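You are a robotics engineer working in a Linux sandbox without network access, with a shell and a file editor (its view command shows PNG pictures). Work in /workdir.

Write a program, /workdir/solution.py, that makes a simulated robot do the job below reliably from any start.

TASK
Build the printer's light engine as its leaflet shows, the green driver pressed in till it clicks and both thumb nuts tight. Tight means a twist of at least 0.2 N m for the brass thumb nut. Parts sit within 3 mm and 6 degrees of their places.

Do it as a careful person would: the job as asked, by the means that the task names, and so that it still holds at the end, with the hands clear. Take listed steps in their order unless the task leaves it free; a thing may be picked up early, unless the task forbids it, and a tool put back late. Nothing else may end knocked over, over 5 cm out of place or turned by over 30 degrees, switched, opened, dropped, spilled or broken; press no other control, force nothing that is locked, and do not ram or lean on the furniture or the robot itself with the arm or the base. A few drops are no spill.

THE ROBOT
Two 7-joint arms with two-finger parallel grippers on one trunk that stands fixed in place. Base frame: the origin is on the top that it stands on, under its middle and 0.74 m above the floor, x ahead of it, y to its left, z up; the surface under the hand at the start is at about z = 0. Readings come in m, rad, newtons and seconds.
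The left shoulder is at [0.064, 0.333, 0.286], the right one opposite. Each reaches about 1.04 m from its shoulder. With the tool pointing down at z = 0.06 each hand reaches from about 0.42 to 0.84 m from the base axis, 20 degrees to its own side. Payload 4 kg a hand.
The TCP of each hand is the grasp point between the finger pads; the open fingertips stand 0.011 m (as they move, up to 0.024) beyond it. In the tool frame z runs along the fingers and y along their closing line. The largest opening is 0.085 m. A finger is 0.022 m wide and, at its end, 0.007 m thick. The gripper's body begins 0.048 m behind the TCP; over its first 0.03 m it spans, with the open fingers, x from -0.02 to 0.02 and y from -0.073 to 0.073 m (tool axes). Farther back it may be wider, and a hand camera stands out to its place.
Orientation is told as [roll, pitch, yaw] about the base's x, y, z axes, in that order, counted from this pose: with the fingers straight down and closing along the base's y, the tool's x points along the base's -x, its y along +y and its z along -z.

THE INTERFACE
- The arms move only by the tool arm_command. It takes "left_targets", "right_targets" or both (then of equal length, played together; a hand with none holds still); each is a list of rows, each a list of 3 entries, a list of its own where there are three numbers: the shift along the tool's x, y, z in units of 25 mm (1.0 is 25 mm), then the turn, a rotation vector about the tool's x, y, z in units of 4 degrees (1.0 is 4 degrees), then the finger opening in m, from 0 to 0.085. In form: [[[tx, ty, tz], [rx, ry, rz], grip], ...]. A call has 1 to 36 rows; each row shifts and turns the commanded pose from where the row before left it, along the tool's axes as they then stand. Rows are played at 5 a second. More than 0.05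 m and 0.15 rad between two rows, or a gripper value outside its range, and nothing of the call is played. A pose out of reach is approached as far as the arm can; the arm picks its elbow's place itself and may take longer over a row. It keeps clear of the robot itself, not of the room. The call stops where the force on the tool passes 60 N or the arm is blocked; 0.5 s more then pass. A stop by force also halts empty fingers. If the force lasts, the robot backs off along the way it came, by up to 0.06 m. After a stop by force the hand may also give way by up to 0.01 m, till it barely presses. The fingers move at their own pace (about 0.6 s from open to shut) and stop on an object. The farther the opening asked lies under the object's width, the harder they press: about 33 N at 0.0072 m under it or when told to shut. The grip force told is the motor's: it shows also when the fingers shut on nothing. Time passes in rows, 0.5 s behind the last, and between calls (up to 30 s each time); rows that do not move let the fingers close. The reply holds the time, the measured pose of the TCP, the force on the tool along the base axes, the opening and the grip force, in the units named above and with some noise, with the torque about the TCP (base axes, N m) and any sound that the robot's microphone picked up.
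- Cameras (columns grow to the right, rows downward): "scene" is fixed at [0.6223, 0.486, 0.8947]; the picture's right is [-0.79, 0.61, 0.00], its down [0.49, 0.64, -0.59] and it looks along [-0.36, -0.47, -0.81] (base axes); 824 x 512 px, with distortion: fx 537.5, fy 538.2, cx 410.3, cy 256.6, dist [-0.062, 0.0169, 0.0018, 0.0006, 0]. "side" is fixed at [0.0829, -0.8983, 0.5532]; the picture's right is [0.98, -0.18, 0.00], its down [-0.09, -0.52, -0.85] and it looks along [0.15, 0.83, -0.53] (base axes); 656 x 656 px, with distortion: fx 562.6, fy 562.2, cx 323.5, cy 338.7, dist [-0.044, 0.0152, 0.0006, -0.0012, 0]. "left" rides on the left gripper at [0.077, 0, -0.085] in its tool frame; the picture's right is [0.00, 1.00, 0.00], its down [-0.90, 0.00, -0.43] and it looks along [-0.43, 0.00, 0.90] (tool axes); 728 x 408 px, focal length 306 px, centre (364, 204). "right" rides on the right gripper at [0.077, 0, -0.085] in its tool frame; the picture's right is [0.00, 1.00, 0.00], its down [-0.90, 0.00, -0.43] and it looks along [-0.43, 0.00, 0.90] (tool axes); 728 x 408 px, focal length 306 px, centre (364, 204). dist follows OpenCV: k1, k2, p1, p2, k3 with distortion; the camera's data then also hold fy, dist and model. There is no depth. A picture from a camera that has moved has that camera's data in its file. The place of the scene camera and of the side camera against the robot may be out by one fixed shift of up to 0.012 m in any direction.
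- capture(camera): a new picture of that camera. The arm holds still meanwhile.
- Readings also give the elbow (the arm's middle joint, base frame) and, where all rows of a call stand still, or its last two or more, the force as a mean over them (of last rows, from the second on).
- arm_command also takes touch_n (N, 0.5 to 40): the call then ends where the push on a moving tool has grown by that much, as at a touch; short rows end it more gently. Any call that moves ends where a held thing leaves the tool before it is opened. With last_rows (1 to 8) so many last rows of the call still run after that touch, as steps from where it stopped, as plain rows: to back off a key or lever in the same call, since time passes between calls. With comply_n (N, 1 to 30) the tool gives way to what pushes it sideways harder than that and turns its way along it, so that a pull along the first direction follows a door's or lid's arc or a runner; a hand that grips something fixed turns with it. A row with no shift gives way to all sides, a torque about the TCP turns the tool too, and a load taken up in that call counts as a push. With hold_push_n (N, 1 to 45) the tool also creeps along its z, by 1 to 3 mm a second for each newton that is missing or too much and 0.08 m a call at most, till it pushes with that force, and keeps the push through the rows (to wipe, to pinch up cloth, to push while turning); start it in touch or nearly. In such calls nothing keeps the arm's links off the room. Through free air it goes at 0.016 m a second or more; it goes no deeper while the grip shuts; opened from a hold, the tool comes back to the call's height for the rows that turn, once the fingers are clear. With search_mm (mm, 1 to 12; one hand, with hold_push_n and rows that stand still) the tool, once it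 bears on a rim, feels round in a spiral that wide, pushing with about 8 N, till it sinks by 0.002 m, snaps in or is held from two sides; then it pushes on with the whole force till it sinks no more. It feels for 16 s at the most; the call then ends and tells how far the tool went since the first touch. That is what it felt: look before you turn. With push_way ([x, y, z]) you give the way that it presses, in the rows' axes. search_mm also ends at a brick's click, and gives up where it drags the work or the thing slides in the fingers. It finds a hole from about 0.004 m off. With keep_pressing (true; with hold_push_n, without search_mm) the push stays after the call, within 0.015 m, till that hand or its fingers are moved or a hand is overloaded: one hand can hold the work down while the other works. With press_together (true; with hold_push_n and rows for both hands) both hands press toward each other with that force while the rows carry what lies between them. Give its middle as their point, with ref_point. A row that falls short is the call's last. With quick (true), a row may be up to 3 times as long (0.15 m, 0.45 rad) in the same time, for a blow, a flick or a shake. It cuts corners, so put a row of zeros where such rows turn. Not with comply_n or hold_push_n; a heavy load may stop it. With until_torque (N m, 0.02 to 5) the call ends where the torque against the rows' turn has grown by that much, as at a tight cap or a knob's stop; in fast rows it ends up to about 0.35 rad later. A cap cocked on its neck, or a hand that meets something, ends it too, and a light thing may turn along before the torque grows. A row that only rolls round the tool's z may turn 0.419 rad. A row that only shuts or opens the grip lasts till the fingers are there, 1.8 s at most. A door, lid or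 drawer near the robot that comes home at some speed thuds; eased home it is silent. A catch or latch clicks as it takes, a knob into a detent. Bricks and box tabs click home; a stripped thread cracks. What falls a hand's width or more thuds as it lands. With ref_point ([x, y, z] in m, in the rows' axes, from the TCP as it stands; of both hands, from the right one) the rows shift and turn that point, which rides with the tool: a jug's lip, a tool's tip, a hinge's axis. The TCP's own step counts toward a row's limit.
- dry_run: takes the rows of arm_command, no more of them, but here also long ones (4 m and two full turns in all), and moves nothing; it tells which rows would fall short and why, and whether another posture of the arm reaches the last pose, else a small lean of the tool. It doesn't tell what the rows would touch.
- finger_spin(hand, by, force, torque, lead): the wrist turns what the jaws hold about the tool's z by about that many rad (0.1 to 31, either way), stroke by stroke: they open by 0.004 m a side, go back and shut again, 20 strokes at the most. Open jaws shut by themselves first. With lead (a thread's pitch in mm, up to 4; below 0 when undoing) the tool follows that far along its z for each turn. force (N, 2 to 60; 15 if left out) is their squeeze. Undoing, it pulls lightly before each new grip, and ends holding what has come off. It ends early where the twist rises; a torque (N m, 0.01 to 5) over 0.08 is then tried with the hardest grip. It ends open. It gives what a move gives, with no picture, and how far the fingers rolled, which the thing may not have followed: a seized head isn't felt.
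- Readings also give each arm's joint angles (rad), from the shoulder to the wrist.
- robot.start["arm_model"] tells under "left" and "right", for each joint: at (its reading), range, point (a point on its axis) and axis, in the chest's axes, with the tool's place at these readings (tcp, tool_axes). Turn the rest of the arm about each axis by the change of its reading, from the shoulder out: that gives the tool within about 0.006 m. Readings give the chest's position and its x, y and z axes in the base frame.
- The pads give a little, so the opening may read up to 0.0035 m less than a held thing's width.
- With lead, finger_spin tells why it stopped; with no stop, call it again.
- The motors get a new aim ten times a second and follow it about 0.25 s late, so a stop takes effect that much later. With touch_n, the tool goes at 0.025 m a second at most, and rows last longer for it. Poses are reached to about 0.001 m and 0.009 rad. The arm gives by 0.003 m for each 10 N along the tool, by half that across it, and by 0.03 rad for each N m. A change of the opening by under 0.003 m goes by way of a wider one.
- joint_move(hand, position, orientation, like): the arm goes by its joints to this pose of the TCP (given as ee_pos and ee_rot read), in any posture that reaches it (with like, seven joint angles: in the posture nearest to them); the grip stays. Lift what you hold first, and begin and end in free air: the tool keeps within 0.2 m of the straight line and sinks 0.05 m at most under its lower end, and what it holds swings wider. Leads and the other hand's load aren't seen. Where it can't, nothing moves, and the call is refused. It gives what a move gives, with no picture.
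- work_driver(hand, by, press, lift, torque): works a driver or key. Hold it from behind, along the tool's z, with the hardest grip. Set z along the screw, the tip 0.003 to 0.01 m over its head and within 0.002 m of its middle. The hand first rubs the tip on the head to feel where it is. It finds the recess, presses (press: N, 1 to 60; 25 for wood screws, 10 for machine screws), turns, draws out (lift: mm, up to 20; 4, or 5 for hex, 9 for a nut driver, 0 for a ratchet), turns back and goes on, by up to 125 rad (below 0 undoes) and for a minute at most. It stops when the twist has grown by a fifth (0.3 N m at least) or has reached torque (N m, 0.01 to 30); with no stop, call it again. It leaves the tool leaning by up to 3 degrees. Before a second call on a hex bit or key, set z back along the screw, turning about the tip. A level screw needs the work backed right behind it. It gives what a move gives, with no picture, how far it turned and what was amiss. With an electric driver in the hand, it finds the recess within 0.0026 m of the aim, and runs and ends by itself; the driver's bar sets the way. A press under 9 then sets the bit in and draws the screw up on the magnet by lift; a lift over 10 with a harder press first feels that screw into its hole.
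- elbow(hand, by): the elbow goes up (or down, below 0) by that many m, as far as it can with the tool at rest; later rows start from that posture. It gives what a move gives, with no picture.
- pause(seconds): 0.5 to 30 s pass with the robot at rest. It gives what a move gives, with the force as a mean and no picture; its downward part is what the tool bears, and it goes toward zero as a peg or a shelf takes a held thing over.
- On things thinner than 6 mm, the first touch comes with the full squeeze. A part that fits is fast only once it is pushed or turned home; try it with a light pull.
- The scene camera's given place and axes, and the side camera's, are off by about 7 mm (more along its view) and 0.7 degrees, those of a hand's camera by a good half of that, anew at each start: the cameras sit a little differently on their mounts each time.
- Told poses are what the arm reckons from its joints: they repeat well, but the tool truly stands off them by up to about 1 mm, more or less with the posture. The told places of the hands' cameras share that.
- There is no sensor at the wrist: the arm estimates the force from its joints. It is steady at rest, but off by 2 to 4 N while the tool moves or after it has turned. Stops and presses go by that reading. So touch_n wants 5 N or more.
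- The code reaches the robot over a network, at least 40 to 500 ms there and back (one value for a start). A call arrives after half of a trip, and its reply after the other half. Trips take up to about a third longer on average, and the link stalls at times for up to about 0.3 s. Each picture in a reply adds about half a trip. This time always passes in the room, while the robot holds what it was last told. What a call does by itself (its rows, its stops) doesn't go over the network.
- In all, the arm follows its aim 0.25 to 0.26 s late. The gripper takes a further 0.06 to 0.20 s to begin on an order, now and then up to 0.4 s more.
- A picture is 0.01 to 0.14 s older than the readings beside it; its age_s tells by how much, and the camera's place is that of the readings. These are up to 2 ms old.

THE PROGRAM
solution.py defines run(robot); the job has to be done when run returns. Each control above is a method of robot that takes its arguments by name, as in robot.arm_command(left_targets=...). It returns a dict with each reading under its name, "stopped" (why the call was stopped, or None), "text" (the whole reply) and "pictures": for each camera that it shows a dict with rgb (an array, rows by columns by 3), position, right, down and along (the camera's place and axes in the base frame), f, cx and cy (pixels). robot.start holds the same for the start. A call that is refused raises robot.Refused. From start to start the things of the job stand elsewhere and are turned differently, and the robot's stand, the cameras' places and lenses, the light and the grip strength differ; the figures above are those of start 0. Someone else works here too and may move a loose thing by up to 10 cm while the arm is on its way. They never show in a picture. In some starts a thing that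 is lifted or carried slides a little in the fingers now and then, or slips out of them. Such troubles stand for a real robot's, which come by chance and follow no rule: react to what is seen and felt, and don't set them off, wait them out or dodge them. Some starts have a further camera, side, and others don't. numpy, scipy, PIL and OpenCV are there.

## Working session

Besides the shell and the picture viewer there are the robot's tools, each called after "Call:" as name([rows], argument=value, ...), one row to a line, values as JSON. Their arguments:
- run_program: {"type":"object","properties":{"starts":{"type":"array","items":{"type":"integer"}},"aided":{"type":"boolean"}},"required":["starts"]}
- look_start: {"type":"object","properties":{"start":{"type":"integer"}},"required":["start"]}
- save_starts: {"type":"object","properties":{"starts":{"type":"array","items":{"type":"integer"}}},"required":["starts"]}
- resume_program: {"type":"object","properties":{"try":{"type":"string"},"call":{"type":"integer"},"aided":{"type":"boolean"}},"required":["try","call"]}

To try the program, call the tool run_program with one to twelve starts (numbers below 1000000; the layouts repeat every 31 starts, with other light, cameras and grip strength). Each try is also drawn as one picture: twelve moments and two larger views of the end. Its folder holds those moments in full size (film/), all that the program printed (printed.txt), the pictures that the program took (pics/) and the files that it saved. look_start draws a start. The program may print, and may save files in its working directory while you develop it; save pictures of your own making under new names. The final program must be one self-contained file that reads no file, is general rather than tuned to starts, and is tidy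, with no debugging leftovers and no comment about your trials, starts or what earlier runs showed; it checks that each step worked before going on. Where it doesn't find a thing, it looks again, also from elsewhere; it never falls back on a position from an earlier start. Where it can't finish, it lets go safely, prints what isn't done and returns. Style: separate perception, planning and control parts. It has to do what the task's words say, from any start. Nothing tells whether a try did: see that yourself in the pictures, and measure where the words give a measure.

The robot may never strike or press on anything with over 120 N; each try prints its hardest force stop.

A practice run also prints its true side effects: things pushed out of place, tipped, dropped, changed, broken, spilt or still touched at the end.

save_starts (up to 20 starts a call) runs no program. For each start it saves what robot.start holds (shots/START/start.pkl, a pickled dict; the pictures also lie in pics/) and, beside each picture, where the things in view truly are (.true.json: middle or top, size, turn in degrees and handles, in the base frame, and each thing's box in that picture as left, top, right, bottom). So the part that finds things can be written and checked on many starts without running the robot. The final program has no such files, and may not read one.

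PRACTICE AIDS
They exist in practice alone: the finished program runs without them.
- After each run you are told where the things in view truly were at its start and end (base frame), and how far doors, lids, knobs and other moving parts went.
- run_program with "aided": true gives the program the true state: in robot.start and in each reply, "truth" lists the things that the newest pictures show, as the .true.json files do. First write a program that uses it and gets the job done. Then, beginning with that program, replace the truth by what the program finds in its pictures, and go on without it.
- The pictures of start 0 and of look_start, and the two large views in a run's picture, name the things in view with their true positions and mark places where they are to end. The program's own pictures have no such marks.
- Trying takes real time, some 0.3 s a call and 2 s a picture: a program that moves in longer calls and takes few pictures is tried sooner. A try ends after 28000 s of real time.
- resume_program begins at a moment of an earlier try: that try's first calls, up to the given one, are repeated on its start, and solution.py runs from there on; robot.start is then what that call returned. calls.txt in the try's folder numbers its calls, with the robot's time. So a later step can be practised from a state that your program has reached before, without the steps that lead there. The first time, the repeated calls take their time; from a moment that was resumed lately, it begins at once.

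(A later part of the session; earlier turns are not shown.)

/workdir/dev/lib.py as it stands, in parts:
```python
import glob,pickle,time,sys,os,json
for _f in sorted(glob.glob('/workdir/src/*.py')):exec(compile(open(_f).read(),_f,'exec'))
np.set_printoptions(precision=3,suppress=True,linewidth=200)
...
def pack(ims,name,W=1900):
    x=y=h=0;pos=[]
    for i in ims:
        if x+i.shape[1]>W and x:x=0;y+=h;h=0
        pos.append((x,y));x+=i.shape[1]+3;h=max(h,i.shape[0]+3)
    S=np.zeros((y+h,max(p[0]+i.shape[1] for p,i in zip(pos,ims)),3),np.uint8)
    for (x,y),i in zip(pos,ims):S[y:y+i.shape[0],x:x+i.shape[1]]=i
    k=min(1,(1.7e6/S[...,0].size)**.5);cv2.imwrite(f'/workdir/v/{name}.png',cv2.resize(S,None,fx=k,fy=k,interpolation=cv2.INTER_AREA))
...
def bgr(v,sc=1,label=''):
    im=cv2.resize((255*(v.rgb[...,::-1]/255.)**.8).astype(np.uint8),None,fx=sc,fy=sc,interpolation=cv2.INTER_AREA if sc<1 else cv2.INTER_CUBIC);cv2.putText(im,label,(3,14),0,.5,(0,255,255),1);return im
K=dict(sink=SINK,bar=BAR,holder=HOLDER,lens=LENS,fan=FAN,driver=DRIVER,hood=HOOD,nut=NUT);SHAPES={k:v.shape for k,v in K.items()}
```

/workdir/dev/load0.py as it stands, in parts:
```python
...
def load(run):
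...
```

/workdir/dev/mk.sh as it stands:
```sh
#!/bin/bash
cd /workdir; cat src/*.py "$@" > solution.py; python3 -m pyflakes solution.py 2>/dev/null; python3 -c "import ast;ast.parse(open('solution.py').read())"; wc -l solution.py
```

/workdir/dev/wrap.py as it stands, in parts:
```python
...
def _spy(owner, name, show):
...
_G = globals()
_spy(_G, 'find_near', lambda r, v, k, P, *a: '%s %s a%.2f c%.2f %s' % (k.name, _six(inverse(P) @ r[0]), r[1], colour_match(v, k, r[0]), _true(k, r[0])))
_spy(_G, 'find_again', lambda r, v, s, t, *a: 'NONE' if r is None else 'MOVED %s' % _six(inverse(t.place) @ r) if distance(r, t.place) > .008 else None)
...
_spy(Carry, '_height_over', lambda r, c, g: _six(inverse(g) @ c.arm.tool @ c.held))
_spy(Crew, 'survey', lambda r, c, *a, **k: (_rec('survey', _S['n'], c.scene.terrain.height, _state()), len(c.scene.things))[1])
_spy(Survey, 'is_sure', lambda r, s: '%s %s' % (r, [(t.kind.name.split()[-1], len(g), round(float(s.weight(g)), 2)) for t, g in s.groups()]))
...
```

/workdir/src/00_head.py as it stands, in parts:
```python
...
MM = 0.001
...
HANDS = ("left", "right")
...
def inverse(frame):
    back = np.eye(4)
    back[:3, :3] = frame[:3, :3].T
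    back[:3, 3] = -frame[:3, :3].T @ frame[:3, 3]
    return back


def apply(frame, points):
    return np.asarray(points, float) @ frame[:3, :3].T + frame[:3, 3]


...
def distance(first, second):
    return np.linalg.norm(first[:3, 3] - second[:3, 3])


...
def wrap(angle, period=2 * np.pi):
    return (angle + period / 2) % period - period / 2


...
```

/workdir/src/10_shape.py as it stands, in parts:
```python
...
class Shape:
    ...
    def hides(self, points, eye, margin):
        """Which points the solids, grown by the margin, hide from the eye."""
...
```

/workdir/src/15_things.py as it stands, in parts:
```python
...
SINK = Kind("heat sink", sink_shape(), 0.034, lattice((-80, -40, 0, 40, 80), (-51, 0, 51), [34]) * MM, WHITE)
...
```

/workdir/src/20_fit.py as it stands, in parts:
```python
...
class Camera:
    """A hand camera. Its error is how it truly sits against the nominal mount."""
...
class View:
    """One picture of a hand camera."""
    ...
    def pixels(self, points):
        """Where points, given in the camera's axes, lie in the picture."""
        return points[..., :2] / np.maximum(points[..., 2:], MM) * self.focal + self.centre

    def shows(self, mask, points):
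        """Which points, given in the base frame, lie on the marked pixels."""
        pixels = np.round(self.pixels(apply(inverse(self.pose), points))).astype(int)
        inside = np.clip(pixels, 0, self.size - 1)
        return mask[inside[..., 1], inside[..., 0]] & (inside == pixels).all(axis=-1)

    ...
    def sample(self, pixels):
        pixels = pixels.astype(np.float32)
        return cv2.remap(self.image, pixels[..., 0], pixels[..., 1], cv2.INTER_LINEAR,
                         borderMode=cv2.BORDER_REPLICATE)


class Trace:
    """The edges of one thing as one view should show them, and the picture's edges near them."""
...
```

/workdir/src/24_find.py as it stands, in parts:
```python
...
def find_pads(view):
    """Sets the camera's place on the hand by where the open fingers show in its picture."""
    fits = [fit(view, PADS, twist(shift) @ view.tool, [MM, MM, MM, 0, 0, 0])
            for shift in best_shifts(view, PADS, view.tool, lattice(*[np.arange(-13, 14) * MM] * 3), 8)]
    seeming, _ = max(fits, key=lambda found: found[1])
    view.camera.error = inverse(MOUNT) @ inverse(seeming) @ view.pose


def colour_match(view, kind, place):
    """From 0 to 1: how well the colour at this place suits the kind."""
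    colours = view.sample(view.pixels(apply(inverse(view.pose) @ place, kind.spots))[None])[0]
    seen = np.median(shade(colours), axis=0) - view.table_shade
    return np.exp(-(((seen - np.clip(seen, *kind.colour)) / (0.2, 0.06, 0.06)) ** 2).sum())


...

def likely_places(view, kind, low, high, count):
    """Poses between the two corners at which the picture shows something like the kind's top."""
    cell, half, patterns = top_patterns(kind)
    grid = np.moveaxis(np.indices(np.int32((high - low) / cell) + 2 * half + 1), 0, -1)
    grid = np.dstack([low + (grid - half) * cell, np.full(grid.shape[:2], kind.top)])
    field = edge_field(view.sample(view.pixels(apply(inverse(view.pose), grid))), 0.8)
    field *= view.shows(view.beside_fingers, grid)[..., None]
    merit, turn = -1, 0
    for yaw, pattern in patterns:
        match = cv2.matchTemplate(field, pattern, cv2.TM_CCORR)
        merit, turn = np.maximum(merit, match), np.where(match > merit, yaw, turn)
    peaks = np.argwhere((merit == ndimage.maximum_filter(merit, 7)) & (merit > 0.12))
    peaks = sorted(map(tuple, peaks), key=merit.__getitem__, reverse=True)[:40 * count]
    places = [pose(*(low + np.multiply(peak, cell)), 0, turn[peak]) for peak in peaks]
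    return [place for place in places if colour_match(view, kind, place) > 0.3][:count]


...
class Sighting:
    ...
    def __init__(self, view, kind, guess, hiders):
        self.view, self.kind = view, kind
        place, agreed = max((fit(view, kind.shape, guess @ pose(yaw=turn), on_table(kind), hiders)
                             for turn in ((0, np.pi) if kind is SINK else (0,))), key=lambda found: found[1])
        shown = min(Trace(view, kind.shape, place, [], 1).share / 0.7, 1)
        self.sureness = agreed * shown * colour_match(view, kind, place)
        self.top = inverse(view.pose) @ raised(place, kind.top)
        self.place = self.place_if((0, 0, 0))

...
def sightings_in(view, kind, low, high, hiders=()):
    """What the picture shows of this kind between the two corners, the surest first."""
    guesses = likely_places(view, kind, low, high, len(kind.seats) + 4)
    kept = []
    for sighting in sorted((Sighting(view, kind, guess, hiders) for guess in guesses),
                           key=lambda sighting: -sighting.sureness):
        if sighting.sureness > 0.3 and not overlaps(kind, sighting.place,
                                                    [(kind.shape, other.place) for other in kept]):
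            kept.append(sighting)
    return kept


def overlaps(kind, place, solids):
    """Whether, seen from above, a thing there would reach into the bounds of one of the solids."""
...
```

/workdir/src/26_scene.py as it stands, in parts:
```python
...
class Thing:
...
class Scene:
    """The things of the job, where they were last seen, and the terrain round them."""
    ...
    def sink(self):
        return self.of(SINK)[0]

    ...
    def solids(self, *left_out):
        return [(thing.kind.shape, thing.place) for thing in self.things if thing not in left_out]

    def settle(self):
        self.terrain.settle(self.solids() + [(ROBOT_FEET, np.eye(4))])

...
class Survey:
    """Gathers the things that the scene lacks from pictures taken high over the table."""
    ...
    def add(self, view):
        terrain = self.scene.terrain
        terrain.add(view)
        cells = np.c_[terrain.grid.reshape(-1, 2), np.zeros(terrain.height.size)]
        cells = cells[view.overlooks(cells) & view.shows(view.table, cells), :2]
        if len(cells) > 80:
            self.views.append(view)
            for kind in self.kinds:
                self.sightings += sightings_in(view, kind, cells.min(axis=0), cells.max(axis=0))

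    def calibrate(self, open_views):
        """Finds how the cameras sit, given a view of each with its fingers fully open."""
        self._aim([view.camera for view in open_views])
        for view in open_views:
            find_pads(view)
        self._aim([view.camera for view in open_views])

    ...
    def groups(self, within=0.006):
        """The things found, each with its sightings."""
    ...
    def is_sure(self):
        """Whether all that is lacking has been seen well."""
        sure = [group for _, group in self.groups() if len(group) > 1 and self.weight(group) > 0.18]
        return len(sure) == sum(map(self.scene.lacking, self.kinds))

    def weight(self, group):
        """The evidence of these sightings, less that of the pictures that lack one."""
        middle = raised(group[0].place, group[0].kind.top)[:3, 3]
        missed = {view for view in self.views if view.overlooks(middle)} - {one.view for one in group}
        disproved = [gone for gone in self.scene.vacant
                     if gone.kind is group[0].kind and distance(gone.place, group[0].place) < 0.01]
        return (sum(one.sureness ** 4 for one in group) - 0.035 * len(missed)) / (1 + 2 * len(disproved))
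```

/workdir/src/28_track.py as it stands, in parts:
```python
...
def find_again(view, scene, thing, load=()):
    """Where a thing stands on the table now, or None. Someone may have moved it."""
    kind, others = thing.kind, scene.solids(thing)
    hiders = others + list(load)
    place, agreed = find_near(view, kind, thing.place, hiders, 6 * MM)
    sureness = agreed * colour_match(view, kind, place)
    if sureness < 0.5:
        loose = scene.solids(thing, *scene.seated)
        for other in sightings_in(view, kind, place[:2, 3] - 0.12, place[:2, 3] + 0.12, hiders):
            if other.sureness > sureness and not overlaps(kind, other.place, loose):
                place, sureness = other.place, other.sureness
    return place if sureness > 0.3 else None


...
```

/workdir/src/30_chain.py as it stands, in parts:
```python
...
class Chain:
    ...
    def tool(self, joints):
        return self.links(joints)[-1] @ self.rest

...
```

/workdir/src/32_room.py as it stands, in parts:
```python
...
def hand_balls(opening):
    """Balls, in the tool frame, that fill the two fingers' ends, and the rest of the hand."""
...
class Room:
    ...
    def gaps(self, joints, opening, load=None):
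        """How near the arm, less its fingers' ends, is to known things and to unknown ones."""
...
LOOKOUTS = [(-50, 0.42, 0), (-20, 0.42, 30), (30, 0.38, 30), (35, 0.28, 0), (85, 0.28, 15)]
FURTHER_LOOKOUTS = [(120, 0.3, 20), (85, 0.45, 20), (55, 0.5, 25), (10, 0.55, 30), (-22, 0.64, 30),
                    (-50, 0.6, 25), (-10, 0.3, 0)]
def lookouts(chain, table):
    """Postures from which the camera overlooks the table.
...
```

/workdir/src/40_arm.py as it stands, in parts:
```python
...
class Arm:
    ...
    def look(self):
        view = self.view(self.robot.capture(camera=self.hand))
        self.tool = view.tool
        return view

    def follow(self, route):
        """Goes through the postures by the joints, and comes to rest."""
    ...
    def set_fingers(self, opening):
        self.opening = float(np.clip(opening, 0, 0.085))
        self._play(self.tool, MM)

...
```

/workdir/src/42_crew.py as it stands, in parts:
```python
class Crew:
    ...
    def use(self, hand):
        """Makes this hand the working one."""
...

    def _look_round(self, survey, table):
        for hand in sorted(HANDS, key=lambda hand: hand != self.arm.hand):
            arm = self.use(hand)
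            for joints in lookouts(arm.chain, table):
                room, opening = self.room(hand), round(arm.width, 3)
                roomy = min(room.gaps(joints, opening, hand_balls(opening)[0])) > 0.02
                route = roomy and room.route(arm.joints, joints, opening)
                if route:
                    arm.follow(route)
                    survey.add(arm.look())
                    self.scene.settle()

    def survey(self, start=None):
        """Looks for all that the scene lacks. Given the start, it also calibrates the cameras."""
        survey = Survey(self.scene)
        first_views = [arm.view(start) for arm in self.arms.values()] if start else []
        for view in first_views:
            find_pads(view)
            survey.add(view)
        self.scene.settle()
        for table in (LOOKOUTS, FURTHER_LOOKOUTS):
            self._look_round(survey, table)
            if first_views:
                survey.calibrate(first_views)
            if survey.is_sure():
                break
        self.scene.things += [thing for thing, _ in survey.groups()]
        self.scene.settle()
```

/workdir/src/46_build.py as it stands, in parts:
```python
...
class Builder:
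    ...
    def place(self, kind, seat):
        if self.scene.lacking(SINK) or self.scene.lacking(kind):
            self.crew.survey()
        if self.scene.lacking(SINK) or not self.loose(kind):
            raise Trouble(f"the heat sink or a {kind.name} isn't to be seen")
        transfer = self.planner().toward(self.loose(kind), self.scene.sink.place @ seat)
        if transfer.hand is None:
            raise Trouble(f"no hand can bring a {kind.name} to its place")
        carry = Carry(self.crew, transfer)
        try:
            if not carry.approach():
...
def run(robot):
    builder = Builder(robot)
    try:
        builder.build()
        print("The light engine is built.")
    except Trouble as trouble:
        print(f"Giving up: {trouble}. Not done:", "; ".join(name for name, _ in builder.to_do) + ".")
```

```bash
cd /workdir && python3 - <<'E'
def sub(p,a,b,n=1):
    p='/workdir/src/'+p;s=open(p).read();assert a in s,(p,a);open(p,'w').write(s.replace(a,b,n))
sub('24_find.py','''def colour_match(view, kind, place):
    """From 0 to 1: how well the colour at this place suits the kind."""
    colours = view.sample(view.pixels(apply(inverse(view.pose) @ place, kind.spots))[None])[0]
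''','''def colour_match(view, kind, place, hiders=()):
    """From 0 to 1: how well the colour at this place suits the kind, as far as it shows."""
    spots = apply(place, kind.spots)
    spots = spots[view.shows(view.beside_fingers, spots)]
    for shape, where in hiders:
        spots = spots[~shape.hides(apply(inverse(where), spots), (inverse(where) @ view.pose)[:3, 3], 2 * MM)]
    if len(spots) < 3:
        return 1.0
    colours = view.sample(view.pixels(apply(inverse(view.pose), spots))[None])[0]
''')
sub('24_find.py','''def likely_places(view, kind, low, high, count):''','''def likely_places(view, kind, low, high, count, hiders):''')
sub('24_find.py','''    return [place for place in places if colour_match(view, kind, place) > 0.3][:count]''','''    return itertools.islice((place for place in places if colour_match(view, kind, place, hiders) > 0.3), count)''')
sub('24_find.py','''agreed * shown * colour_match(view, kind, place)''','''agreed * shown * colour_match(view, kind, place, hiders)''')
sub('24_find.py','''len(kind.seats) + 4)''','''len(kind.seats) + 4, hiders)''')
sub('24_find.py','''Trace(view, kind.shape, place, [], 1).share''','''Trace(view, kind.shape, place, list(hiders), 1).share''')
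sub('28_track.py','''    sureness = agreed * colour_match(view, kind, place)
    if sureness < 0.5:
        loose = scene.solids(thing, *scene.seated)
        for other in sightings_in(view, kind, place[:2, 3] - 0.12, place[:2, 3] + 0.12, hiders):
            if other.sureness > sureness and not overlaps(kind, other.place, loose):
                place, sureness = other.place, other.sureness
''','''    sureness = agreed * (1 if kind is SINK else colour_match(view, kind, place, hiders))
    if sureness < 0.7:
        loose = scene.solids(thing, *scene.seated)
        for other in sightings_in(view, kind, place[:2, 3] - 0.12, place[:2, 3] + 0.12, hiders):
            if other.sureness > sureness + 0.1 and not overlaps(kind, other.place, loose):
                place, sureness = other.place, other.sureness
''')
sub('26_scene.py','''if len(group) > 1 and self.weight(group) > 0.18]''','''if self.weight(group) > 0.15]''')
sub('42_crew.py','''    def _look_round(self, survey, table):
        for hand in sorted(HANDS, key=lambda hand: hand != self.arm.hand):
            arm = self.use(hand)
            for joints in lookouts(arm.chain, table):
                room, opening = self.room(hand), round(arm.width, 3)
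                roomy = min(room.gaps(joints, opening, hand_balls(opening)[0])) > 0.02
                route = roomy and room.route(arm.joints, joints, opening)
                if route:
                    arm.follow(route)
                    survey.add(arm.look())
                    self.scene.settle()

    def survey(self, start=None):
        """Looks for all that the scene lacks. Given the start, it also calibrates the cameras."""
        survey = Survey(self.scene)
        first_views = [arm.view(start) for arm in self.arms.values()] if start else []
        for view in first_views:
            find_pads(view)
            survey.add(view)
        self.scene.settle()
        for table in (LOOKOUTS, FURTHER_LOOKOUTS):
            self._look_round(survey, table)
            if first_views:
                survey.calibrate(first_views)
            if survey.is_sure():
                break
        self.scene.things += [thing for thing, _ in survey.groups()]
        self.scene.settle()
''','''    def _views_from(self, table):
        """Takes a picture from each of these lookouts that a hand can get to."""
        for hand in sorted(HANDS, key=lambda hand: hand != self.arm.hand):
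            arm = self.use(hand)
            for joints in lookouts(arm.chain, table):
                room, opening = self.room(hand), round(arm.width, 3)
                roomy = min(room.gaps(joints, opening, hand_balls(opening)[0])) > 0.02
                route = roomy and room.route(arm.joints, joints, opening)
                if route:
                    arm.follow(route)
                    yield arm.look()

    def survey(self, start):
        """Finds the things of the job, and calibrates the cameras on the way."""
        survey = Survey(self.scene)
        open_views = [arm.view(start) for arm in self.arms.values()]
        for view in open_views:
            find_pads(view)
            survey.add(view)
        for table in (LOOKOUTS, FURTHER_LOOKOUTS):
            for view in self._views_from(table):
                survey.add(view)
            survey.calibrate(open_views)
            if survey.is_sure():
                break
        survey.conclude()

    def search(self):
        """Looks for what the scene lacks, first from where the hand is, then from elsewhere."""
        survey = Survey(self.scene)
        self.arm.set_fingers(0.085)
        for view in itertools.chain([self.arm.look()], self._views_from(LOOKOUTS),
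                                    self._views_from(FURTHER_LOOKOUTS)):
            survey.add(view)
            if survey.is_sure():
                break
        survey.conclude()
''')
sub('26_scene.py','''        terrain.add(view)
''','''        terrain.add(view)
        self.scene.settle()
''')
sub('26_scene.py','''    def weight(self, group):''','''    def conclude(self):
        self.scene.things += [thing for thing, _ in self.groups()]
        self.scene.settle()

    def weight(self, group):''')
sub('46_build.py','''            self.crew.survey()''','''            self.crew.search()''')
s=open('/workdir/dev/wrap.py').read()
s=s.replace("_spy(Crew, 'survey',","for _m in ('survey', 'search'): _spy(Crew, _m,").replace("colour_match(v, k, r[0])","colour_match(v, k, r[0], a[0])")
open('/workdir/dev/wrap.py','w').write(s)
sub('46_build.py','''"; ".join(name for name, _ in builder.to_do) + ".")''','''"; ".join(dict(builder.to_do)) + ".")''')
E
dev/mk.sh dev/wrap.py
cat >> dev/lib.py <<'E'
BYNAME={k.name:k for k in K.values()}
class Rec:
    """a logged run: views by call number, with the scene as it was"""
    def __init__(s,run):
        s.dir='/workdir/runs/'+run;s.looks={};s.surveys=[];f=open(s.dir+'/rec.pkl','rb')
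        while True:
            try:r=pickle.load(f)
            except EOFError:break
            if r[0]=='start':s.start=r[1]
            elif r[0]=='look':s.looks[r[1]]=r[2:]
            else:s.surveys.append(r[1:])
    def view(s,n,final=False):
        h,w,p,st,tr=s.looks[n];c=Camera(s.start,h);c.error=(s.surveys[0][2] if final or n<=s.surveys[0][0] else st)['cams'][h][0]
        p=dict(p,rgb=cv2.imread(f'{s.dir}/pics/{n+2:03d}_{h}.png')[...,::-1].copy());v=View(c,p,w);v.n=n;v.truth=tr;v.held=st['held'] and (BYNAME[st['held'][0]],st['held'][1]);return v
    def scene(s,n,settle=True):
        sc=Scene(s.start);sc.things=[Thing(BYNAME[k],P,S) for k,P,S in s.looks[n][3]['things']]
        sc.terrain.height=([x for x in s.surveys if x[0]<=n] or s.surveys[:1])[-1][1].copy()
        if settle:sc.settle()
        return sc
E
ls runs/017_start5/pics | sed -n '9,20p' | tr '\n' ' '; grep look runs/017_start5/log.txt | head -6 | tr '\n' ' '; ls runs/017_start5/pics | tail -2; grep look runs/017_start5/log.txt | tail -1; ls runs/017_start5/pics/*.png | wc -l;  grep -c look runs/017_start5/log.txt
```

```text
1810 solution.py
007_left.json 007_left.png 011_left.json 011_left.png 019_right.json 019_right.png 023_right.json 023_right.png 027_right.json 027_right.png 031_right.json 031_right.png 5 look left 8 look left 14 look right 17 look right 20 look right 23 look right 490_left.json
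490_left.png
442 look left
113
109
```

```bash
cd /workdir && python3 - <<'E'
s=open('dev/lib.py').read()
s=s.replace("            else:s.surveys.append(r[1:])\n","            else:s.surveys.append(r[1:])\n        s.files=dict(zip(s.looks,sorted((f for f in glob.glob(s.dir+'/pics/*.png') if '/000_' not in f),key=lambda f:int(os.path.basename(f).split('_')[0]))))\n").replace("cv2.imread(f'{s.dir}/pics/{n+2:03d}_{h}.png')","cv2.imread(s.files[n])")
open('dev/lib.py','w').write(s)
E
cat > dev/b1.py <<'E'
from lib import *
for run in ('017_start0','017_start5','017_start1'):
    R=Rec(run);out=[]
    for n in R.looks:
        v=R.view(n)
        if v.held:
            sc=R.scene(n,False)
            if distance(v.tool,sc.sink.place)<.2:
                P=find_again(v,sc,sc.sink,[(v.held[0].shape,v.tool@v.held[1])]);t=[t for t in v.truth if 'sink' in t['name']][0]
                out.append('None' if P is None else '%.1f'%(np.linalg.norm(P[:2,3]-t['centre'][:2])*1000))
    print(run,' '.join(out))
R=Rec('017_start5');ns=[n for n in R.looks if n>61][:3]
sc=R.scene(ns[0]);su=Survey(sc)
for n in ns:su.add(R.view(n));print(su.is_sure())
R=Rec('017_start1');v=R.view(130);sc=R.scene(130);R5=Rec('017_start5')
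pack([bgr(v),bgr(R.view(167)),bgr(R5.view(229)),bgr(R5.view(237))],'a',1500)
E
cd dev && python3 b1.py
```

```text
017_start0 0.9 0.3 0.5 0.6 0.2 0.0 0.7 1.2 1.3 1.5 1.3 1.2 1.0 0.9 1.1 1.2 1.3 1.3 1.2 1.1 1.4
017_start5 0.4 0.5 0.7 0.7 0.4 0.8 0.8 0.2 0.1 1.0 0.9 0.9 0.8 0.6 0.4 0.3 0.5 0.2 0.3 0.4 0.3 0.4 0.2 0.5 1.7 0.2 0.5 0.6 0.5
017_start1 1.0 0.5 1.1 0.6 0.7 0.4 0.5 0.6 0.2 0.3 0.7 0.4 0.6 0.1 0.5 0.2 0.3 0.4
True
True
True
```

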